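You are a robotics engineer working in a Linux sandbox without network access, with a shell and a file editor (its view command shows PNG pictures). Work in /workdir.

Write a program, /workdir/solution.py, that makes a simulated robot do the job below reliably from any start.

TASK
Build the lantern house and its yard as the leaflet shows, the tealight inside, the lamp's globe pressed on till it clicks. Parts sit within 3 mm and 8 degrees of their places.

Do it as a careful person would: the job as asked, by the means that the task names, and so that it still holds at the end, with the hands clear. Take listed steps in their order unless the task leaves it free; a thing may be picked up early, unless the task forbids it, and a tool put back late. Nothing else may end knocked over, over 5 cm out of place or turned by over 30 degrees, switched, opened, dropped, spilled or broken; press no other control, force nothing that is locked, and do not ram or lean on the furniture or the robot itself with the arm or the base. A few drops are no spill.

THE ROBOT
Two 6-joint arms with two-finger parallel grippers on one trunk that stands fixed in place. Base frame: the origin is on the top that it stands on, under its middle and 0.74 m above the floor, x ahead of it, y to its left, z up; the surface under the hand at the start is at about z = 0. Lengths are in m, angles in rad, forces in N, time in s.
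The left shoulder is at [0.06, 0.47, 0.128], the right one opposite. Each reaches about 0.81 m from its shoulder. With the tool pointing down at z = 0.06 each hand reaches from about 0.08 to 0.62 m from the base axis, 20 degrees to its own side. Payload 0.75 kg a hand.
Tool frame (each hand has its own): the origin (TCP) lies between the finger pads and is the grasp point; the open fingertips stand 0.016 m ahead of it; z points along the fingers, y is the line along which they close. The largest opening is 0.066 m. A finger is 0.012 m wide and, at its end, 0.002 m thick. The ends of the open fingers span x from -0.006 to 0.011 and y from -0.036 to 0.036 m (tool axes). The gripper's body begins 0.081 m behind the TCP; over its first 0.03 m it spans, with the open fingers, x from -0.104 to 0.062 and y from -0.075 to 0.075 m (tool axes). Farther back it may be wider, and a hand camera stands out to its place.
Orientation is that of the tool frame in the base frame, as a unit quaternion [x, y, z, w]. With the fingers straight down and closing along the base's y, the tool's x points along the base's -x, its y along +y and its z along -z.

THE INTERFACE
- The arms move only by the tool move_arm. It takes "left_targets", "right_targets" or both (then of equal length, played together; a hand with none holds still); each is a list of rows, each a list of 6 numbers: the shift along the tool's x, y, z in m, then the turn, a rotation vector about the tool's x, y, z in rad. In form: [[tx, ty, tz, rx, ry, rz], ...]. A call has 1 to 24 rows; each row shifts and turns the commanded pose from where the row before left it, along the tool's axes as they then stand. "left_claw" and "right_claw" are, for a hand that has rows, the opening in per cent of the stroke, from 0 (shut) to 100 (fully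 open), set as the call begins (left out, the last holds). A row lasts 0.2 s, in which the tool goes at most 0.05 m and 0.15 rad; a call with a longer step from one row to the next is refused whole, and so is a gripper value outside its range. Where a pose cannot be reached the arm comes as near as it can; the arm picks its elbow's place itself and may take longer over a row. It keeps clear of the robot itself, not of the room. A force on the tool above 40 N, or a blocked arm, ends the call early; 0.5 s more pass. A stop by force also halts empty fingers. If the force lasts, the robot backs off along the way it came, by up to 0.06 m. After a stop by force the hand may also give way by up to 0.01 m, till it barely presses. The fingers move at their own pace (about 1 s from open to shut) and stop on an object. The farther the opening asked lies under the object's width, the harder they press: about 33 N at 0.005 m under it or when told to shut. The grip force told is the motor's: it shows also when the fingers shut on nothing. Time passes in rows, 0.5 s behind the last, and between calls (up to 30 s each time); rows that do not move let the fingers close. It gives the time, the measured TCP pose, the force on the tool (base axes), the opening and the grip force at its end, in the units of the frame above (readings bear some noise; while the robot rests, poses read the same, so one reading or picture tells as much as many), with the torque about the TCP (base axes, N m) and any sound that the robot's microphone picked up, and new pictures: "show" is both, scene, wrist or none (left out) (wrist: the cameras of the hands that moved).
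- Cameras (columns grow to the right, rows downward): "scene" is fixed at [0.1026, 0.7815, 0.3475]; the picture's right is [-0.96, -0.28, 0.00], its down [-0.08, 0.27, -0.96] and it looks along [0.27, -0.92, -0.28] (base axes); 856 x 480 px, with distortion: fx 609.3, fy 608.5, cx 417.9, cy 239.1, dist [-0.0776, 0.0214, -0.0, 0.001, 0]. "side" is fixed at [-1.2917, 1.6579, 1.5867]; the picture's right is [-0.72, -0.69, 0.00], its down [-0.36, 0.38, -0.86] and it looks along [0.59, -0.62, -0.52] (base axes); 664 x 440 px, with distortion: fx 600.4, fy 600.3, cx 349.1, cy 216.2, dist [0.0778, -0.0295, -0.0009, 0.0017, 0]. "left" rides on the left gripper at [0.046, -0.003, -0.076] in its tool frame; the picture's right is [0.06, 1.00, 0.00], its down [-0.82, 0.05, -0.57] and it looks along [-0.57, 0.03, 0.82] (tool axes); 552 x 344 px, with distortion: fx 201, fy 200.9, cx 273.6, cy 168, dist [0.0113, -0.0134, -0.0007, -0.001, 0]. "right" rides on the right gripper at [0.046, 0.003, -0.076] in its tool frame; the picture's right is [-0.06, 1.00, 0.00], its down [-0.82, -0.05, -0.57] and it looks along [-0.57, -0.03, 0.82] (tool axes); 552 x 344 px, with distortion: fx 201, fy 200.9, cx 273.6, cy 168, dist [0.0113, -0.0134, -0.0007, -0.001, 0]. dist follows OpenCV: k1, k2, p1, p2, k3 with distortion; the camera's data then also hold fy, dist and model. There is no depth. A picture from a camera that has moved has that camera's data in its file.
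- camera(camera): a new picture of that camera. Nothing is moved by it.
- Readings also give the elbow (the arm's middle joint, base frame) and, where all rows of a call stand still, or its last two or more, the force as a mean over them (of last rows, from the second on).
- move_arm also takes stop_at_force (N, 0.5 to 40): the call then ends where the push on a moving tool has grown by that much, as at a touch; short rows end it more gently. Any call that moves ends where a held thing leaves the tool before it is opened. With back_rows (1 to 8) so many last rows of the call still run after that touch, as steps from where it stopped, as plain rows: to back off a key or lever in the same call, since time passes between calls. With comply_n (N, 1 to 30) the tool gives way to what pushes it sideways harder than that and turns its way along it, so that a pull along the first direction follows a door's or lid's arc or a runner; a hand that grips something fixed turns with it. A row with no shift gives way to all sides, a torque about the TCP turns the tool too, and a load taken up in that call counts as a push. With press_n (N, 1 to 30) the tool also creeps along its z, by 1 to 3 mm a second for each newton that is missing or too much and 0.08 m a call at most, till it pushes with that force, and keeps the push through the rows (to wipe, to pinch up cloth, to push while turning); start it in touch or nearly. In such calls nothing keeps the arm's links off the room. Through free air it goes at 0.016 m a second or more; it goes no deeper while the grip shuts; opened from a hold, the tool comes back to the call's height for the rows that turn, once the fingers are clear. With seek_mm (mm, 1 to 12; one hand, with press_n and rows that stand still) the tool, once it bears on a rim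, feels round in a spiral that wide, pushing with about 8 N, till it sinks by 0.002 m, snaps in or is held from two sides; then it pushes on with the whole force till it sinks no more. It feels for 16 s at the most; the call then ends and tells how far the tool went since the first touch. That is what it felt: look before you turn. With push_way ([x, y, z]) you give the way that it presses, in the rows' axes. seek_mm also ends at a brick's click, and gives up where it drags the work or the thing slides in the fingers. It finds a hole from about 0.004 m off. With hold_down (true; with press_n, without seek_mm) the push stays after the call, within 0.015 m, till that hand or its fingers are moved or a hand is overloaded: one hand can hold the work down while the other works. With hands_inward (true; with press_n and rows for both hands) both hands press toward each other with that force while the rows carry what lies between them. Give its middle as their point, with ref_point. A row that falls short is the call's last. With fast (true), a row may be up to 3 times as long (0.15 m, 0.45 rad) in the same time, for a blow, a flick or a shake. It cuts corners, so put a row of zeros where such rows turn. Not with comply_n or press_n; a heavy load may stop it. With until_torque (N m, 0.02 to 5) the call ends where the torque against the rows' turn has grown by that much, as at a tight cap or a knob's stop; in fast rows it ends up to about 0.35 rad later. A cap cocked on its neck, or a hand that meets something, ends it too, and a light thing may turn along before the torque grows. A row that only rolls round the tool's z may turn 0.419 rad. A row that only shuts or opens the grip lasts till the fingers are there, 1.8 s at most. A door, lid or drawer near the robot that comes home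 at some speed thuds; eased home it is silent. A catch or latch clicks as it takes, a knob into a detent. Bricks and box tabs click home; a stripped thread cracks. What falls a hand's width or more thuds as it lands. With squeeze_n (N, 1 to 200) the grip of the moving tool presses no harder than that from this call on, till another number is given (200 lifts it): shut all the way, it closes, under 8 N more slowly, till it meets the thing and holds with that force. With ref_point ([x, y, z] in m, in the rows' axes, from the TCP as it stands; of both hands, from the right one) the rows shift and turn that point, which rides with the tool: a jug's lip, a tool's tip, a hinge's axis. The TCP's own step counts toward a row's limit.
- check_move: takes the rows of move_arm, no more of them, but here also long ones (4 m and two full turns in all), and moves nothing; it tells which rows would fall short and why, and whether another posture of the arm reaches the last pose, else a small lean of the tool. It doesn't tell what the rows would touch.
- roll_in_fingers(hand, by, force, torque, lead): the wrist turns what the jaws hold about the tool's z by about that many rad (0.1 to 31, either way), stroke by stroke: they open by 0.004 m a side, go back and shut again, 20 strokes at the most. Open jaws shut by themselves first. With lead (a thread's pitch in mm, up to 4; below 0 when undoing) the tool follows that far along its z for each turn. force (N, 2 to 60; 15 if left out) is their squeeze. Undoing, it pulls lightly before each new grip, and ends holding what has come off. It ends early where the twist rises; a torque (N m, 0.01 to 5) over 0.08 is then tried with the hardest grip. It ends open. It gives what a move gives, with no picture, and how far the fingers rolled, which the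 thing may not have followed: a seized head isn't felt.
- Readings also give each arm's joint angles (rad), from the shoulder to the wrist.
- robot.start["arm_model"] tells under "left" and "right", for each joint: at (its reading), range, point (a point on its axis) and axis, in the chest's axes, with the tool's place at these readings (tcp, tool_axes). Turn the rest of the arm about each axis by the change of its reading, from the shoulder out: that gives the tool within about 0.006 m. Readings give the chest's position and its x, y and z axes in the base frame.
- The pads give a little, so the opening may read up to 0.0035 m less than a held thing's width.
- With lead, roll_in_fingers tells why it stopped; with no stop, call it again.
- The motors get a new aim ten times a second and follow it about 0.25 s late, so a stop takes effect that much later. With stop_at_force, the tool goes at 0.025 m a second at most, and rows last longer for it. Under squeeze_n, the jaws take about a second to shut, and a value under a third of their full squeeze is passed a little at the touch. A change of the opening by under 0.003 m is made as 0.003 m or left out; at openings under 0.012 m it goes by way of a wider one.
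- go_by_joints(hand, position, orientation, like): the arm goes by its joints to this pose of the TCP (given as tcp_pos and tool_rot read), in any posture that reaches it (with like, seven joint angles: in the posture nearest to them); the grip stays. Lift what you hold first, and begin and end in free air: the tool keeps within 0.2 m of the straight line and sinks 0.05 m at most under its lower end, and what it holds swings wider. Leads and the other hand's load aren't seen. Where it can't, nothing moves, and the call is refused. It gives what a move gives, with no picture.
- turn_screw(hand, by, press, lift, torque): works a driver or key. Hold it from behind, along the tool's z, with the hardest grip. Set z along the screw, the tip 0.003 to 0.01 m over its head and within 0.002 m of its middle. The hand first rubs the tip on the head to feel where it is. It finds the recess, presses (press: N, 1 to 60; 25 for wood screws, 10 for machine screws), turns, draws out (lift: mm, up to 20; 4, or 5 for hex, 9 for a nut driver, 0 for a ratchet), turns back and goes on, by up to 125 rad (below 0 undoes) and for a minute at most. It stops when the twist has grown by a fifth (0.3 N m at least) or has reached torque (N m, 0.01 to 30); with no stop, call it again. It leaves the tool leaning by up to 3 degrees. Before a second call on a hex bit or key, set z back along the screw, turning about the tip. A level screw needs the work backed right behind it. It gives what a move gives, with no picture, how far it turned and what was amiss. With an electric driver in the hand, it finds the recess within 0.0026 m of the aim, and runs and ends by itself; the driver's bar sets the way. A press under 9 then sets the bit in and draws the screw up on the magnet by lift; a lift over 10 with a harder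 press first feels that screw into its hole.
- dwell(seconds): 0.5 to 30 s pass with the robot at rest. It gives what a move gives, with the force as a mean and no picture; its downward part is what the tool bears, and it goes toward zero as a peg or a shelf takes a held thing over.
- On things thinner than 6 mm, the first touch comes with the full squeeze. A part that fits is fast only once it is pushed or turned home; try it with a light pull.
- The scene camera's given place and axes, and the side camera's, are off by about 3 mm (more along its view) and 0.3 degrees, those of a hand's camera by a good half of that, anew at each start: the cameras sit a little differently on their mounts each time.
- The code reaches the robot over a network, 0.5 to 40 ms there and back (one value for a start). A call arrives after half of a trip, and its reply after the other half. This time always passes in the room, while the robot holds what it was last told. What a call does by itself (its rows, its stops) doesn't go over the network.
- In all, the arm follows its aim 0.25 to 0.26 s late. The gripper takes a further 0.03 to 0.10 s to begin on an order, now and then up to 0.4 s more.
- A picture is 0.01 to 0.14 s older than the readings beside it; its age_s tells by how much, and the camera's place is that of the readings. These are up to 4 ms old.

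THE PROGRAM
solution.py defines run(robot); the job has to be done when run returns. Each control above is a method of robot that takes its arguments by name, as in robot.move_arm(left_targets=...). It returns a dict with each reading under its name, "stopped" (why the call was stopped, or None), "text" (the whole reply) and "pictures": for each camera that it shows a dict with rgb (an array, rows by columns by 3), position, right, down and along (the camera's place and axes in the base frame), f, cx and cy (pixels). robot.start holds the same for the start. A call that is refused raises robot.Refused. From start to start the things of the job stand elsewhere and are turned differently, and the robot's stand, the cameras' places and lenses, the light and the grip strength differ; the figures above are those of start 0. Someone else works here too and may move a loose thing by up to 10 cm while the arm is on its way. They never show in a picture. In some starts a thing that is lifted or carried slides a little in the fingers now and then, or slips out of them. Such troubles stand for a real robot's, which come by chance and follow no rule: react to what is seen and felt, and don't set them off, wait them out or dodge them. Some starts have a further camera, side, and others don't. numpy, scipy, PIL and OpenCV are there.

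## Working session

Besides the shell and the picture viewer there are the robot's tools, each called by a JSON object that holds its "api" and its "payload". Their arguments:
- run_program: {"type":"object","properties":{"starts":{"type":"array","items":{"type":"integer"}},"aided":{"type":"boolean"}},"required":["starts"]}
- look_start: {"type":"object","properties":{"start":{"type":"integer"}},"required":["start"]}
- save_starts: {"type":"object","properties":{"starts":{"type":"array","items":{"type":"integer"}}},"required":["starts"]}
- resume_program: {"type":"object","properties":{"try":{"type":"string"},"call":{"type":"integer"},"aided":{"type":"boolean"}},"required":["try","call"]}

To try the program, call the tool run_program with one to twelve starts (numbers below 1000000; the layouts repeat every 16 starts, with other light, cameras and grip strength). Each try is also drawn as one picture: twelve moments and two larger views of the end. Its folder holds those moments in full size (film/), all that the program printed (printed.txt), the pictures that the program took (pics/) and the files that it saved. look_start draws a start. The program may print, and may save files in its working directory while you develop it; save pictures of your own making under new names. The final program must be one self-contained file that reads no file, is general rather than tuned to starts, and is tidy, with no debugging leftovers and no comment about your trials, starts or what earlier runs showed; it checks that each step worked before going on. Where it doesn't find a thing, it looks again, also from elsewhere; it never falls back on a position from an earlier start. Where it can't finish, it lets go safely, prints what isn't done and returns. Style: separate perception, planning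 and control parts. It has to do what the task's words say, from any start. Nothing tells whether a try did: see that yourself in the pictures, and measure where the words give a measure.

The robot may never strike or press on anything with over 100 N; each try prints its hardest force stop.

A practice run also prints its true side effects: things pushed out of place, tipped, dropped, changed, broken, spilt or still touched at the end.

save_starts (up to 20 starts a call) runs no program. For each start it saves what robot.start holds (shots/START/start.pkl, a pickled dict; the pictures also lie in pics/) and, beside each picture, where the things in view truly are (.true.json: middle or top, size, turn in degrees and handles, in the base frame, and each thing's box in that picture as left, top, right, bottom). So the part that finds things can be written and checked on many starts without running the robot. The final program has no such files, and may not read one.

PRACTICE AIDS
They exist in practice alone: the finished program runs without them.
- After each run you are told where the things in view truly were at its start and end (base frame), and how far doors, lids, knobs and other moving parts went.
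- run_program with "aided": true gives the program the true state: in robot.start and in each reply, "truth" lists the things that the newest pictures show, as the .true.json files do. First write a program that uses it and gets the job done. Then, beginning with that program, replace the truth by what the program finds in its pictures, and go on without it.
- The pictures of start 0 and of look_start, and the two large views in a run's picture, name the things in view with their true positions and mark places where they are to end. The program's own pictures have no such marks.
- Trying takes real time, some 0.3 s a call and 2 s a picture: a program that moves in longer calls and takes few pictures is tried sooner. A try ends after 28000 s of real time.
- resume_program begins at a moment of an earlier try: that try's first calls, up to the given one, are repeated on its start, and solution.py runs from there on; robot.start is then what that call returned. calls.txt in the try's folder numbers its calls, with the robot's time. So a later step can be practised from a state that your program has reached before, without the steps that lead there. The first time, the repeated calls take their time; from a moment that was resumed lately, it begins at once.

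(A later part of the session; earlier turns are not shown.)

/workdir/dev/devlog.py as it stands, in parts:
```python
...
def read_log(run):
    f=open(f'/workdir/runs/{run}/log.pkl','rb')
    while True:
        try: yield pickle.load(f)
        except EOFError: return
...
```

```bash
cd /workdir/dev; cat p8_grips.py p9_control.py devlog.py
```

```text
from p7_planning import *
#--
# =====================================================================================
# Planning: grips, and the way of a part from hand to hand to its place
# =====================================================================================

PINCH = np.array([3.5, 0.0, 11.5])
HANDOVER_COST = 5.0


class Grips:
    """The ways to hold a kind of part: the tool's poses in its frame, the widths there, and what each costs.

    A spot is a point between the fingertips, the line along which they close, the width and a cost.
    `rise` is how far the part goes down into its place, `shorts` how far above that it may be let go,
    `lean` by how many degrees it is tipped to get one edge in first, and `spare` the room left beside
    each open finger.
    """

    def __init__(self, kind, spots, rise, shorts=(0,), lean=0, spare=4.5, step=7.5):
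        self.kind, self.rise, self.shorts, self.lean, self.spare = kind, rise, shorts, lean, spare
        rolls = np.array([turn(Y, a) @ turn(Z, flip) @ pose(-PINCH) for a in np.arange(0, 360, step) for flip in (0, 180)])
        tools, widths, costs = [], [], []
        for point, closing, width, cost in spots:
            ahead = -Z if abs(closing[2]) < 0.9 else Y
            around = pose(point, np.c_[np.cross(closing, ahead), closing, ahead]) @ rolls
            x, y, z = placed_points(np.linalg.inv(around), kind.points).transpose(2, 0, 1)
            share = (FINGERTIP - z) / 62.4
            beside = (share > 0) & (x > -1.5 - 22.3 * share) & (x < 8.6 + 12.9 * share)
            fits = ~(beside & (np.abs(y) > width / 2 + 6.17 * share + 0.4)).any(1) & (z.min(1) > -62)
            for variant in kind.turns:
                tools.append(variant @ around[fits])
                widths.append(np.full(fits.sum(), width))
                costs.append(cost + np.maximum(0, -10 - z.min(1))[fits] / 80)
        self.tools, self.widths, self.costs = map(np.concatenate, (tools, widths, costs))

    def opening(self, width):
        return np.minimum(width + 2 * self.spare, FULL_OPENING)

    def entry(self, goal, tool, short):
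        """The part's poses on its way down to where it is let go, from just above the mouth."""
        path, height = [raised(goal, self.rise + 2.5)], self.rise - 4.0
        if self.lean:
            side = unit(np.cross(tool[:3, 1], Z)) if self.kind.round else goal[:3, 0]
            side = side * (1 if side @ tool[:3, 2] > 0 else -1)
            edge = goal[:3, 3] + side * self.kind.box[1, 0]
            tipped = pose(edge) @ turn(np.cross(Z, side), self.lean) @ pose(-edge) @ goal
            path = [pose(out * side + (self.rise + up) * Z) @ tipped for out, up in ((-1.2, 2.5), (-1.2, -3.3), (1, -3.3))]
            path.append(pose(0.6 * side + (self.rise - 5.5) * Z) @ goal)
            height = self.rise - 11.0
        last = short or -1.0
        return path + [raised(goal, z) for z in np.linspace(height, last, 1 + int(np.ceil((height - last) / 6.5))) if height > last]


def face_spots(thickness, *places):
    return [((x, 0, z), Y, thickness, cost) for x, z, cost in places]


def edge_spots(z, width, cost=4):
    """Across a flat part that lies on its face."""
    return [((0, 3, z), X, width, cost)]


def wall_grips(kind):
    half = kind.box[1, 0]
    spots = face_spots(5, (0, 52, 0), (0, 56, 0.3), (8, 52, 0.3), (14, 54, 0.8), (half - 11, 32, 2), (half - 11, 12, 2), (0, 12, 2))
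    spots += edge_spots(32, 2 * half) if 2 * half < FULL_OPENING else [((0, 3, 32), Z, WALL_HEIGHT, 6)]
    return Grips(kind, spots, WALL_HEIGHT, (0, 8, 16, 28), lean=7)


GRIPS = {grips.kind: grips for grips in (
    wall_grips(DOOR_WALL), wall_grips(BACK_WALL), wall_grips(SHORT_WALL),
    Grips(TABBED_FIR, face_spots(4, (0, 39, 0), (0, 28, 0), (8, 49, 0.8), (7, 68, 1.5), (0, 8, 3)) + edge_spots(17, 52), SLOT_DEPTH),
    Grips(POINTED_FIR, face_spots(4, (9, 56, 0.3), (10, 36, 0.3), (0, 62, 0.2), (13, 12, 1.5)) + edge_spots(6, 52), 74, (0, 8, 16, 23)),
    Grips(FENCE, face_spots(4, (0, 30.5, 0), (10.5, 30.5, 1), (0, 7, 3), (17, 15, 3)) + edge_spots(25, 48), SLOT_DEPTH),
    Grips(LAMP, [((0, 0, z), Y, 8.2, cost) for z, cost in ((38, 0), (60, 0.5))] + [((0, 0, 15), Y, 15, 1)], SLOT_DEPTH, spare=6, step=15),
    Grips(TEALIGHT, [((0, 0, 12.5), Y, 37, 0)], 4.8, lean=9),
    Grips(GLOBE, [((0, 0, 0), Y, 20, 0)], 8.3, (3,), spare=5, step=15),
    Grips(CHIMNEY, [((0, 0, 13), Y, 16, 0)], 12.8, spare=5, step=15),
    Grips(ROOF, [((x, 0, 47), Y, 13, abs(x) / 8) for x in (0, -10, 10)], 7),
)}


def raised(poses, height):
    return shift(z=height) @ poses


def descent(tool):
    """The way down that keeps a thing between the open fingers."""
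    return unit(tool[2, 1] * tool[:3, 1] - Z)


def distinct(tools, costs, count):
    """The cheapest of these tool poses that are not much alike."""
    chosen, costs = [], costs.copy()
    while len(chosen) < count and np.isfinite(costs.min()):
        chosen.append(costs.argmin())
        apart = np.linalg.norm((tools - tools[chosen[-1]])[:, :3] * (1, 1, 1, 0.04), axis=(1, 2))
        costs[apart < 0.6] = np.inf
    return chosen


class Transfers:
    """Rates grips by how well the arms can take a part up with them, pass it on and set it in."""

    def __init__(self, world, planner):
        self.world, self.planner, self.settings = world, planner, {}

    def rate(self, side, part, tools, openings, rise):
        """What it costs to have the tool at these poses, and above them by the rise."""
        costs = np.full(len(tools), np.inf)
        hand, room = self.world.hands[side], self.planner.room([part])
        for opening in np.unique(openings):
            mover = Mover(hand, room, opening)
            index = np.flatnonzero((openings == opening) & (tools[:, 2, 2] < 0.3))
            _, first, same = np.unique(tools[index].round(2).reshape(-1, 16) + 0.0, axis=0, return_index=True, return_inverse=True)
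            low = tools[index[first]]
            q, above = hand.solve(low), hand.solve(raised(low, rise))
            ease = np.where(np.abs(q - above).max(1) < 0.9, np.minimum(mover.ease(q), mover.ease(above)), -1)
            cost = np.full(len(low), np.inf)
            for chunk in chunks(np.flatnonzero(ease > 0), 300):
                gap = mover.clearance(q[chunk])
                cost[chunk] = np.where(gap > 0, 0.25 / (ease[chunk] + 0.08) + 3 / np.maximum(gap, 1), np.inf)
            costs[index] = (cost + 0.7 * (1 + low[:, 2, 2]))[same.ravel()]
        return costs

    def taking(self, side, part):
        """The cost of taking the part up with each grip."""
        grips = GRIPS[part.kind]
        tools = part.place @ grips.tools
        slant = np.abs(tools[:, 2, 1])
        costs, level = np.full(len(tools), np.inf), slant < 0.35
        costs[level] = self.rate(side, part, raised(tools[level], 1.0), grips.opening(grips.widths[level]), 35)
        return costs + grips.costs + 3 * slant

    def setting(self, side, part, tools, widths):
        """The cost of setting the part in with each grip: for each height of letting go and each of its like poses."""
        grips = GRIPS[part.kind]
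        tools = (part.goal @ part.kind.turns[:, None] @ tools).reshape(-1, 4, 4)
        openings = np.tile(grips.opening(widths), len(part.kind.turns))
        costs = [self.rate(side, part, raised(tools, short), openings, grips.rise + 14 - short) + short / 16 for short in grips.shorts]
        return np.reshape(costs, (len(costs), len(part.kind.turns), -1))

    def worth(self, side, part):
        """The least cost of setting the part in with each of its grips."""
        grips = GRIPS[part.kind]
        if (side, part) not in self.settings:
            self.settings[side, part] = self.setting(side, part, grips.tools, grips.widths).min((0, 1))
        return self.settings[side, part]

    def first_grip(self, part):
        """The hand and the grip with which to take a part up, or None."""
        grips, self.settings = GRIPS[part.kind], {}
        taking = {side: self.taking(side, part) for side in SIDES}
        direct = {side: taking[side] + self.worth(side, part) for side in SIDES}
        options = [(costs.min(), side, costs.argmin()) for side, costs in direct.items()]
        for hops in (1, 2):
            for side in SIDES:
                for i in distinct(grips.tools, taking[side], 8):
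                    if taking[side][i] + hops * HANDOVER_COST + 3 < min(options)[0]:
                        way = self.next_grip(side, part, grips.tools[i], grips.widths[i], hops)
                        options += [(taking[side][i] + way[0], side, i)] if way else []
        cost, side, index = min(options)
        note('plan', part.name, side, cost, 'direct', direct[side][index], apply(grips.tools[index], PINCH), grips.tools[index][:3, 2])  #dbg
        return (side, index) if np.isfinite(cost) else None

    def next_grip(self, giver, part, tool, width, hops):
        """The cost, the other hand's grip and the two arms' postures for passing a part on, or None."""
        grips, taker = GRIPS[part.kind], opposite(giver)
        worth = self.worth(taker, part)
        if hops == 2:
            ends = self.worth(giver, part) + grips.costs
            worth = np.full(len(ends), np.inf)
            for k in distinct(grips.tools, ends, 4):
                worth = np.minimum(worth, ends[k] + HANDOVER_COST + self.crowding(grips, grips.tools[k], grips.widths[k]))
        costs = worth + grips.costs + HANDOVER_COST + self.crowding(grips, tool, width, np.isfinite(worth))
        options = []
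        for j in distinct(grips.tools, costs, 8):
            if not options or costs[j] + 1 < min(options)[0]:
                ease, postures = self.meetings(giver, inverse(tool) @ grips.tools[j])
                options += [(costs[j] + ease[0], j, postures)] if len(ease) else []
        return min(options, default=None)

    @staticmethod
    def crowding(grips, tool, width, among=True):
        """The cost of having the other hand at each grip beside this one; endless where they would touch."""
        others = inverse(tool) @ grips.tools
        costs = np.full(len(others), np.inf)
        own_balls, own_fingers = hand_balls(width), cKDTree(finger_points(width))
        for other_width in np.unique(grips.widths):
            index = np.flatnonzero(among & (others[:, 2, 2] < 0.4) & (grips.widths == other_width))
            balls = hand_balls(grips.opening(other_width))
            balls = with_radius(placed_points(others[index], balls[:, :3]), balls[:, 3])
            big = own_balls[:, 3] > 20
            index = index[np.minimum(gap_between(balls[:, big], own_balls), gap_between(balls, own_balls[big])) > 12]
            if len(index):
                fingers = np.concatenate([finger_points(other_width), finger_points(grips.opening(other_width)) - 8 * Z])
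                gap = own_fingers.query(placed_points(others[index], fingers[fingers[:, 2] > -16]), distance_upper_bound=20)[0].min(1)
                costs[index] = np.where(gap > 5, 10 / np.clip(gap, 5, 20) + 0.5 * others[index, 2, 2], np.inf)
        return costs

    def meetings(self, giver, relative, count=10000):
        """The costs and pairs of postures, best first, at which the taker's tool has this pose in the giver's."""
        rng = self.planner.rng
        movers = [self.planner.mover(side, alone=True) for side in (giver, opposite(giver))]
        tools = np.tile(EYE, (count, 1, 1))
        tools[:, :3, :3] = Rotation.from_quat(rng.normal(size=(count, 4))).as_matrix()
        tools[:, :3, 3] = rng.uniform((-220, -130, 100), (-110, 130, 240), (count, 3))
        qs = np.array([movers[0].hand.solve(tools), movers[1].hand.solve(tools @ relative)])
        ease = np.minimum(*(mover.ease(q) for mover, q in zip(movers, qs)))
        ease = np.minimum(ease, movers[0].ease(movers[0].hand.solve(tools @ shift(z=-50))))
        ease = np.minimum(ease, movers[1].ease(movers[1].hand.solve(tools @ relative @ shift(z=-70))))
        qs, cost = qs[:, ease > 0.05], (0.3 / (np.abs(ease) + 0.08) + tools[:, 2, 3] / 200)[ease > 0.05]
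        best = np.argsort(cost)[:120]
        if not len(best):
            return [], []
        qs, cost = qs[:, best], cost[best]
        (_, hand, links), (_, other_hand, other_links) = (mover.bodies(q) for mover, q in zip(movers, qs))
        gap = np.minimum(gap_between(links, np.concatenate([other_hand, other_links], 1)), gap_between(hand, other_links))
        clear = (gap > 25) & (np.minimum(*(mover.clearance(q) for mover, q in zip(movers, qs))) >= 26)
        return cost[clear], qs[:, clear].transpose(1, 0, 2)
from p8_grips import *
#--
# =====================================================================================
# Control: moving an arm with soft, sticking joints
# =====================================================================================

CLAW_PERCENT, CLAW_OPENING = (0, 10, 25, 50, 75, 100), (0, 5.9, 16.1, 33, 49.1, 66)
LAG = np.array([[-3, -28, -8, -4, -8, -4], [2, 14, 6, 4, 4, 4]]) / 1000
STIFFNESS = np.array([200.0, 205.0, 340.0, 45.0, 110.0, 20.0])
WAIST_NUDGE = np.array([0.006, 0, 0, 0, 0, 0])


class Trouble(Exception):
    """A step that did not work out."""


class Arm:
    """Drives one arm. Each joint stops short of its aim by a lag that depends on the way it last turned.

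    `meant` is the posture that the arm was last sent to, and `aim` the one commanded for that.
    `bias` is the shift that makes up for what is left of the error at the present place.
    """

    def __init__(self, robot, world, planner, side):
        self.robot, self.world, self.planner, self.side = robot, world, planner, side
        self.hand, self.reply = world.hands[side], robot.start
        self.restart()

    def restart(self):
        self.commanded, self.aim, self.meant = self.hand.reading, self.hand.q, self.hand.q
        self.sense, self.bias = np.full(6, 0.5), np.zeros(3)

    def send(self, aims, opening=None, **options):
        """Leads the aim through these postures, a row each."""
        for chunk in chunks(aims, 24):
            targets = [self.commanded, *self.hand.chain.forward(np.array(chunk))]
            rows = [(to_vector(inverse(a) @ b) / (1000, 1000, 1000, 1, 1, 1)).tolist() for a, b in zip(targets, targets[1:])]
            claw = {} if opening is None else {self.side + "_claw": float(np.interp(opening, CLAW_OPENING, CLAW_PERCENT))}
            try:
                self.reply = self.robot.move_arm(**{self.side + "_targets": rows}, **claw, **options)
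            except self.robot.Refused as refusal:
                self.meant = self.hand.q
                raise Trouble(f"the {self.side} arm refused a move: {refusal}") from None
            self.commanded, self.aim = targets[-1], chunk[-1]
            self.world.read(self.reply)
            note(*extra(self.reply))  #dbg
            if self.reply["stopped"] or "as far as the arm can" in self.reply["text"]:
                self.restart()
                raise Trouble(f"the {self.side} arm was stopped: {self.reply['stopped']}")
            for part in self.world.parts:
                if part.hand and not part.hand.holds(part):
                    raise Trouble(f"the {part.name} slipped out of the fingers")

    def rows(self, corners, step):
        """Postures from the aim through the corners, evenly spaced but slower at both ends."""
        corners = np.array([self.aim, *corners])
        fine = np.concatenate([np.linspace(a, b, 30, endpoint=False) for a, b in zip(corners, corners[1:])] + [corners[-1:]])
        tools = self.hand.chain.forward(fine)
        moves = np.linalg.inv(tools[:-1]) @ tools[1:]
        lengths = np.maximum(np.linalg.norm(moves[:, :3, 3], axis=1) / step,
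                             Rotation.from_matrix(moves[:, :3, :3]).magnitude() / min(0.135, step / 150))
        run = np.r_[0, np.cumsum(lengths + 1e-9)]
        shares = [1.0] if run[-1] < 0.3 else [0.5, *[1.0] * max(0, int(np.ceil(run[-1] - 1.2))), 0.5, 0.2]
        marks = np.cumsum(shares) / np.sum(shares) * run[-1]
        return np.array([np.interp(marks, run, joint) for joint in fine.T]).T

    def lead(self):
        """By how much the aim has to lead the joints."""
        lag = LAG.copy()
        lag[0, 1] = 0.006 - 0.0038 * self.hand.chain.loads(self.meant)[1]
        return lag[0] + self.sense * (lag[1] - lag[0])

    def follow(self, postures, step=38.0, **options):
        """Goes through postures in straight lines of the joints."""
        if np.isnan(postures).any():
            raise Trouble(f"out of the {self.side} arm's reach")
        corners = []
        for goal in postures:
            start, self.meant = self.meant, goal
            self.sense = np.clip(self.sense + (goal - start) / 0.004, 0, 1)
            corners += [start + 0.1 * (goal - start) + self.lead(), goal + self.lead()]
        self.send(self.rows(corners, step), **options)

    def go(self, posture, opening=None):
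        """Takes a clear route to a posture, if there is one."""
        widest = max(self.hand.opening, opening or 0)
        route = self.planner.mover(self.side, widest).route(self.hand.q, posture, self.planner.rng)
        if route is not None:
            self.bias = np.zeros(3)
            self.follow(route, opening=opening)
        return route is not None

    def line(self, tool, step=20.0, **options):
        """Moves the tool in a straight line."""
        here = self.hand.calibration.tool(self.meant) @ self.hand.correction()
        move = to_vector(inverse(here) @ pose(self.bias) @ tool)
        count = 1 + int(np.linalg.norm(move * (1, 1, 1, 200, 200, 200)) / 25)
        self.follow(self.hand.solve(np.array([here @ from_vector(move * k / count) for k in range(1, count + 1)])), step, **options)

    def miss(self, tool, point=PINCH):
        """How far a point that rides with the tool is from where this pose has it."""
        return apply(self.hand.tool, point) - apply(tool, point)

    def approach(self, tool, tolerance, point=PINCH, way=-Z, rounds=6):
        """Comes to a pose along one way, over and over, till it gets there within the tolerance."""
        for count in range(rounds):
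            start, goal = self.hand.solve(np.array([pose(self.bias - back * way) @ tool for back in (10, 0)]))
            self.follow([start + WAIST_NUDGE, goal], 15)
            miss = self.miss(tool, point)
            note("miss", miss)  #dbg
            along = miss @ way
            if np.hypot(np.linalg.norm(miss - along * way), 0.5 * along) < tolerance * (1 + 0.15 * count):
                break
            self.bias = np.clip(self.bias - (0.7 if count else 1.0) * miss, -8, 8)

    def push(self, force):
        """Leads the aim on by as much as makes the tool push with this force, where it is blocked."""
        tool, points, axes = self.hand.calibration.links(self.meant)
        torques = np.cross(apply(tool, PINCH) - points, force) / 1000
        self.send(self.rows([self.meant + self.lead() + np.sum(torques * axes, 1) / STIFFNESS], 8))

    def grip(self, opening):
        self.send([self.aim] * 3, opening)

    def look(self):
        self.send([self.aim], show="wrist")
        view = self.world.view(self.side, self.reply["pictures"][self.side])
        keep(view, self.world, self.side)  #dbg
        return view
import pickle,time,os,numpy as np
class Logged:
    """records every call and reply"""
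    def __init__(s,robot):
        s.robot,s.start,s.Refused=robot,robot.start,robot.Refused; s.n=0; s.f=open('log.pkl','wb'); s.t0=time.time(); s.dump('start',{},robot.start); STATE['robot']=s
    def dump(s,name,kw,r): pickle.dump((name,kw,r if name=='start' or r is None else {k:v for k,v in r.items() if k!='pictures'},time.time()-s.t0),s.f); s.f.flush()
    def mark(s,tag,**kw): s.dump('mark',dict(tag=tag,**kw),None)
    def __getattr__(s,name):
        if name.startswith('__'): raise AttributeError(name)
        def call(**kw):
            r=getattr(s.robot,name)(**kw); s.n+=1; s.last=r; s.dump(name,kw,r); return r
        return call
def read_log(run):
    f=open(f'/workdir/runs/{run}/log.pkl','rb')
    while True:
        try: yield pickle.load(f)
        except EOFError: return
def extra(r): return [l for l in r['text'].split('\n') if l and not l.startswith(('t:','left_','right_','chest','left joints','right joints'))]
def vec(v): return np.round(np.r_[v[:3],np.degrees(v[3:])],2).tolist()
STATE=dict(n=0,t0=time.time(),robot=None)
np.set_printoptions(suppress=True,precision=2,linewidth=200)
def note(*a):
    if a:
        r=STATE['robot']
        with open('notes.txt','a') as f: print('[%d]'%(r.n if r else 0),*[('%.2f'%x if isinstance(x,float) else x) for x in a],file=f)
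def keep(view,w,side):
    pic=view.picture; import copy; p=copy.copy(pic); p.rgb=pic.rgb.astype(np.uint8); p.light=None
    pickle.dump((p,view.frame,{q.name:q.pose for q in w.parts},{k:(h.tool,h.opening) for k,h in w.hands.items()},side),open('w%03d.pkl'%STATE['n'],'wb'))
    note('view',STATE['n'],side,'m %.2f n %d'%(view.match,view.count),vec(view.moved)); STATE['n']+=1
```

View /workdir/start0/pics/000_scene.png

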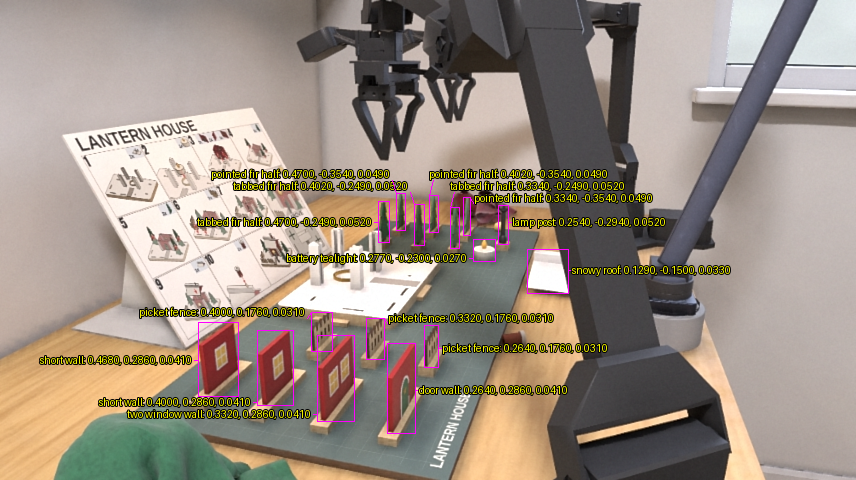

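```bash
cd /workdir; cat solution.py; cat dev/vw.py dev/t5.py dev/t1.py; ls runs; ls runs/012_start0 2>/dev/null | head -30; cat dev/viz.py dev/sheet.py
```

```text
import sys; sys.path.insert(0,'/workdir/dev')
from p9_control import *
def run(robot):
    robot=Logged(robot); w=World(robot.start)
    for s in SIDES: w.view(s,robot.start['pictures'][s])
    p=Planner(w); A={s:Arm(robot,w,p,s) for s in SIDES}
    A['right'].go(np.array([0.55,0,1.25,0,1.6,0]))
    a=A['left']; h=a.hand
    for tgt in ((-60,250,30),(-20,80,30)):
        a.go(next(p.viewpoints(p.mover('left'),tgt,lambda ways,d:d/200+np.linalg.norm(ways-unit((-1,0.5,1.2)),axis=1),170))); a.look()
    for xy,tilt in (((-150,110),0),((-130,60),25)):
        T=shift(*xy,9+17)@turn(Z,-20)@turn(X,tilt)@turn(Y,180)
        a.go(h.solve(raised(T,60)),0); a.look(); a.approach(raised(T,3),0.6); a.line(raised(T,-2))
        for F in ((0,0,0),(0,0,-5),(0,0,-10),(0,0,-15),(0,0,-20),(4,0,-20),(-4,0,-20),(0,4,-20),(0,-4,-20),(0,0,-20),(0,0,-10),(0,0,0)):
            a.push(np.array(F,float)); print(F,a.miss(T),(1000*(a.aim-h.q)).round(1),h.force,a.reply['left_ft_torque'])
        a.line(raised(T,60))
from p9_control import *
from devlog import *
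from viz import *
def wv(run,i):
    pic,frame,poses,hands,tag=pickle.load(open(f'/workdir/runs/{run}/w{i:03d}.pkl','rb')); pic.rgb=pic.rgb.astype(np.float32); pic.light=255*(pic.rgb/255)**GAMMA; return pic,frame,poses,hands,tag
KINDS={p.name:p.kind for p in leaflet()}
def full_scene(frame,poses,hands):
    sc={n:(s,frame) for n,s in FIXTURES.items()}
    sc.update({n:(KINDS[n].shape,frame@p) for n,p in poses.items() if p is not None})
    for k,(t,o) in hands.items(): sc.update(finger_scene(k,frame@t,o))
    return sc
from vw import *
import sys
ims=[]
for run in sys.argv[1].split(','):
    for i in eval(sys.argv[2]):
        pic=wv(run,i)[0]; ims.append(label(pic.rgb[...,::-1].astype(np.uint8).copy(),f'{run} {i}'))
sheet(ims,int(sys.argv[3]),'../v/a.png')
from p9_control import *
from devlog import *
import sys,p8_grips
p8_grips.note=print
for k in map(int,sys.argv[1:]):
    st=pickle.load(open(f'../shots/{k}/start.pkl','rb')); w=World(st)
    for s in SIDES: w.view(s,st['pictures'][s])
    p=Planner(w); T=Transfers(w,p); print('start',k)
    w.part('roof').place=shift(-200,40,9)@turn(Z,30); w.part('tealight').place=shift(-200,-160,9); w.part('chimney').place=shift(-238,113,9)@turn(Z,205)@turn(Y,90)@shift(z=-13)
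    w.part('globe').place=pose((-249,-314,10),Rotation.align_vectors([(-.45,-.3,-.84)],[Z])[0].as_matrix())
    for part in w.parts:
        t=time.time(); r=T.first_grip(part); print('     %.1fs'%(time.time()-t)) if time.time()-t>2 else 0
        part.place=part.wanted; part.placed=True
002_start0
003_start0
004_start0
005_start8
006_start8
007_start0
007_start1
008_start0
008_start1
009_start0
009_start1
009_start2
009_start4
010_start0
010_start2
010_start7
010_start8
011_start16
011_start17
011_start19
011_start24
011_start27
011_start30
012_start18
from p3_vision import *
from sheet import load, sheet
def overlay(pic,scene,names=None,s=2,crop=None,allv=True,col=(0,255,255),gain=1.0):
    im=np.clip(255*(pic.rgb[...,::-1]/255)**(1/gain),0,255).astype(np.uint8)
    if crop is None: crop=(0,0,pic.width,pic.height)
    x0,y0,x1,y1=crop
    M=np.array([[s,0,-x0*s],[0,s,-y0*s]],float)
    im=cv2.warpAffine(im,M,(round((x1-x0)*s),round((y1-y0)*s)),flags=cv2.INTER_CUBIC)
    for n in (names if names is not None else scene):
        sh,pl=scene[n]
        sight=inverse(pl)[:3,3]-sh.points
        a=np.einsum("ij,ij->i",sight,sh.normal_a)>0; b=np.einsum("ij,ij->i",sight,sh.normal_b)>0
        bend=np.einsum("ij,ij->i",sh.normal_a,sh.normal_b)
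        pts=apply(pl,sh.points[(a!=b)|(a&b&((bend<0.85)|(bend>0.9999)))]); pts=pts[pic.holds(pts,0)]
        if not len(pts): continue
        fl=pts[:,:2]/pts[:,2:]
        fl=fl[cast(scene,fl)[0]>pts[:,2]-1]
        for u in (pic.pixels(fl)-(x0,y0))*s:
            cv2.circle(im,(int(round(u[0])),int(round(u[1]))),1 if s>=5 else 0,col,-1)
    return im
def label(im,t):
    cv2.putText(im,str(t),(3,15),0,0.55,(0,255,255),2); return im
def rectify(pic,W,frame,ur,vr,s=8,gain=1.0,grid=10):
    """frame: pose whose x is u (right), z is v (up)"""
    us=np.arange(ur[0],ur[1],1/s); vs=np.arange(vr[1],vr[0],-1/s)
    U,V=np.meshgrid(us,vs); pts=apply(W@frame,np.stack([U,0*U,V],-1))
    at=pic.pixels(pts[...,:2]/pts[...,2:]).astype(np.float32)
    im=cv2.remap(pic.rgb,at,None,cv2.INTER_CUBIC); im=np.clip(255*(np.clip(im,0,255)/255)**(1/gain),0,255).astype(np.uint8)[...,::-1].copy()
    if grid:
        for u in np.arange(np.ceil(ur[0]/grid)*grid,ur[1],grid):
            c=int((u-ur[0])*s); im[::6,c]=(255,255,0); cv2.putText(im,'%d'%u,(c+2,im.shape[0]-4),0,0.4,(0,255,255))
        for v in np.arange(np.floor(vr[1]/grid)*grid,vr[0],-grid):
            r=int((vr[1]-v)*s); im[r,::6]=(255,255,0); cv2.putText(im,'%d'%v,(0,r-2),0,0.4,(0,255,255))
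    return im
import sys,pickle,cv2,numpy as np
def load(run,i):
    d=pickle.load(open(f'/workdir/runs/{run}/v{i:03d}.pkl','rb')); return d,d['pictures'][d['side']]
def sheet(ims,cols,out,s=1):
    ims=[cv2.resize(i,None,fx=s,fy=s,interpolation=cv2.INTER_CUBIC) if s!=1 else i for i in ims]
    while len(ims)%cols: ims.append(np.zeros_like(ims[0]))
    cv2.imwrite(out,np.vstack([np.hstack(ims[i:i+cols]) for i in range(0,len(ims),cols)]))
if __name__=='__main__':
    run=sys.argv[1]; ids=eval(sys.argv[2]); cols=int(sys.argv[3]); s=float(sys.argv[4]); crop=eval(sys.argv[5]) if len(sys.argv)>5 else (0,0,552,344)
    ims=[]
    for i in ids:
        d,p=load(run,i); im=p['rgb'][crop[1]:crop[3],crop[0]:crop[2],::-1].copy()
        im=cv2.resize(im,None,fx=s,fy=s,interpolation=cv2.INTER_CUBIC)
        cv2.putText(im,str(i),(3,15),0,0.6,(0,255,255),2); ims.append(im)
    sheet(ims,cols,'/workdir/v/a.png')
```

```bash
cd /workdir; ls runs/011_start16 | head -40; cat runs/011_start16/solution.py 2>/dev/null | head -40; cat dev/t8.py; cat runs/011_start16/notes.txt | head -20; python - <<'E'
import sys; sys.path.insert(0,'dev')
from devlog import *
for n,kw,r,t in list(read_log('012_start18'))[1:3]:
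    print(n,r.keys()); print(r['text'])
E
```

```text
calls.txt
film
film.png
log.pkl
pics
printed.txt
solution.py
w000.pkl
w001.pkl
w002.pkl
w003.pkl
w004.pkl
w005.pkl
w006.pkl
w007.pkl
w008.pkl
import sys; sys.path.insert(0,'/workdir/dev')
from xlib import *
def run(robot):
    r=Rig(robot); w=r.w
    r.p.ground[70:230,100:450]=np.maximum(r.p.ground[70:230,100:450],95)
    r.p.ground[70:230,100:450]
    import p7_planning
    old=Mover.in_sight; Mover.in_sight=lambda s,e,t: np.ones(len(e),bool)
    r.park('right')
    r.observe('left',(-60,250,30),way=(-1,0,1.5)); r.observe('left',(-20,80,30),way=(-1,1,1))
    r.observe('left',(-230,60,10),(270,),way=(0,0,1)); r.observe('left',(-240,-30,10),(240,),way=(0,0.7,1))
    r.park('left')
    r.observe('right',(-60,-250,30),way=(-1,0,1.5)); r.observe('right',(-20,-40,30),way=(-1,-1,1))
    r.observe('right',(-260,-110,10),(270,),way=(0,0,1)); r.observe('right',(-200,-330,10),(270,),way=(0,0,1))
    r.observe('right',(-200,-330,10),(200,),way=(0.7,0.3,1))
from vw import *
import sys
class FW:
    def __init__(s): s.parts=leaflet(); s.hands={}; s.trunk=shift(-422,34)
def mkview(run,i,w):
    pic,fr,poses,hands,tag=wv(run,i)
    sc={k:(s,inverse(fr)@p) for k,(s,p) in full_scene(fr,{p.name:p.place for p in w.parts},hands).items()}
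    sc['trunk']=(TRUNK,w.trunk)
    return View(pic,fr,sc)
if __name__=='__main__':
  ims=[]
  for run in sys.argv[1].split(','):
    w=FW(); P=Planner(w)
    for name in ('roof','tealight','chimney','globe'):
        part=next(p for p in w.parts if p.name==name); res=[]
        for i in (2,3,6,7,8):
            t=time.time(); v=mkview(run,i,w); f=find_part([v],part,P.room([part]),P.rng)
            if f: res.append((f.merit,i,f,v)); print(run[-2:],name,i,'sc %.2f m %.2f n %d'%(f.merit,f.match,f.count),apply(f.pose,part.kind.middle).round(),'z',f.pose[:3,2],'x',f.pose[:2,0],'%.1fs'%(time.time()-t))
        if res:
            _,i,f,v=max(res,key=lambda r:r[0]); part.place=f.pose
            c=apply(v.frame@f.pose,part.kind.middle); u=v.picture.pixels(c[:2]/c[2]); h=max(20,part.kind.radius*260/c[2])
            ims.append(cv2.resize(overlay(v.picture,v.scene(**{name:(part.kind.shape,f.pose)}),[name],100/h,(u[0]-h,u[1]-h,u[0]+h,u[1]+h)),(200,200)))
  sheet(ims,8,'../v/a.png')
move_arm dict_keys(['stopped', 'text', 't', 'left_tcp_pos', 'left_tool_rot', 'left_wrist_force', 'left_ft_torque', 'left_grip_width', 'left_grasp_force', 'left_joint angles', 'left_elbow', 'right_tcp_pos', 'right_tool_rot', 'right_wrist_force', 'right_ft_torque', 'right_grip_width', 'right_grasp_force', 'right_joint angles', 'right_elbow', "right joints allow a turn about the tool's z of", 'chest position', 'chest axes'])
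t: 21.4
left_tcp_pos: [0.3384, 0.1067, 0.2532]
left_tool_rot: [0.0, 1.0, 0.005, -0.004]
left_wrist_force: [-2.0, 1.0, -1.4]
left_ft_torque: [-0.1, -0.03, 0.0]
left_grip_width: 0.0659
left_grasp_force: 0.1
left_joint angles: [0.918, 0.387, 0.0, 0.948, -0.002, 1.819, 0.916]
left_elbow: [0.1622, 0.3359, 0.3832]
right_tcp_pos: [0.4035, -0.2604, 0.3294]
right_tool_rot: [-0.27, 0.952, 0.042, 0.138]
right_wrist_force: [-7.0, -2.7, -5.5]
right_ft_torque: [-0.22, 0.21, 0.0]
right_grip_width: 0.0659
right_grasp_force: 0.0
right_joint angles: [0.545, 0.002, 0.0, 1.253, 0.007, 1.597, -0.007]
right_elbow: [0.1119, -0.4389, 0.4281]
right joints allow a turn about the tool's z of: [2.967, -2.967]
chest position: [-0.0003, 0.0001, 0.1281]
chest axes: [[1.0, 0.0, 0.0], [0.0, 1.0, 0.0], [0.0, 0.0, 1.0]]
move_arm dict_keys(['stopped', 'text', 't', 'left_tcp_pos', 'left_tool_rot', 'left_wrist_force', 'left_ft_torque', 'left_grip_width', 'left_grasp_force', 'left_joint angles', 'left_elbow', 'right_tcp_pos', 'right_tool_rot', 'right_wrist_force', 'right_ft_torque', 'right_grip_width', 'right_grasp_force', 'right_joint angles', 'right_elbow', "left joints allow a turn about the tool's z of", 'chest position', 'chest axes'])
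t: 23.9
left_tcp_pos: [0.3454, 0.2388, 0.1157]
left_tool_rot: [0.297, 0.934, 0.081, 0.183]
left_wrist_force: [7.2, -10.2, -0.1]
left_ft_torque: [0.15, 0.16, 0.15]
left_grip_width: 0.0659
left_grasp_force: 0.1
left_joint angles: [0.857, -0.042, 0.0, 2.065, -0.417, 0.923, 0.461]
left_elbow: [0.0911, 0.434, 0.43]
right_tcp_pos: [0.404, -0.2603, 0.3298]
right_tool_rot: [-0.27, 0.952, 0.042, 0.139]
right_wrist_force: [-6.6, -2.6, -3.6]
right_ft_torque: [-0.15, 0.21, -0.03]
right_grip_width: 0.0659
right_grasp_force: 0.0
right_joint angles: [0.543, 0.003, 0.0, 1.251, 0.009, 1.595, -0.009]
right_elbow: [0.1119, -0.4389, 0.4281]
left joints allow a turn about the tool's z of: [3.491, -2.443]
chest position: [-0.0003, 0.0001, 0.1281]
chest axes: [[1.0, 0.0, 0.0], [0.0, 1.0, 0.0], [0.0, 0.0, 1.0]]cat: runs/011_start16/notes.txt: No such file or directory
```

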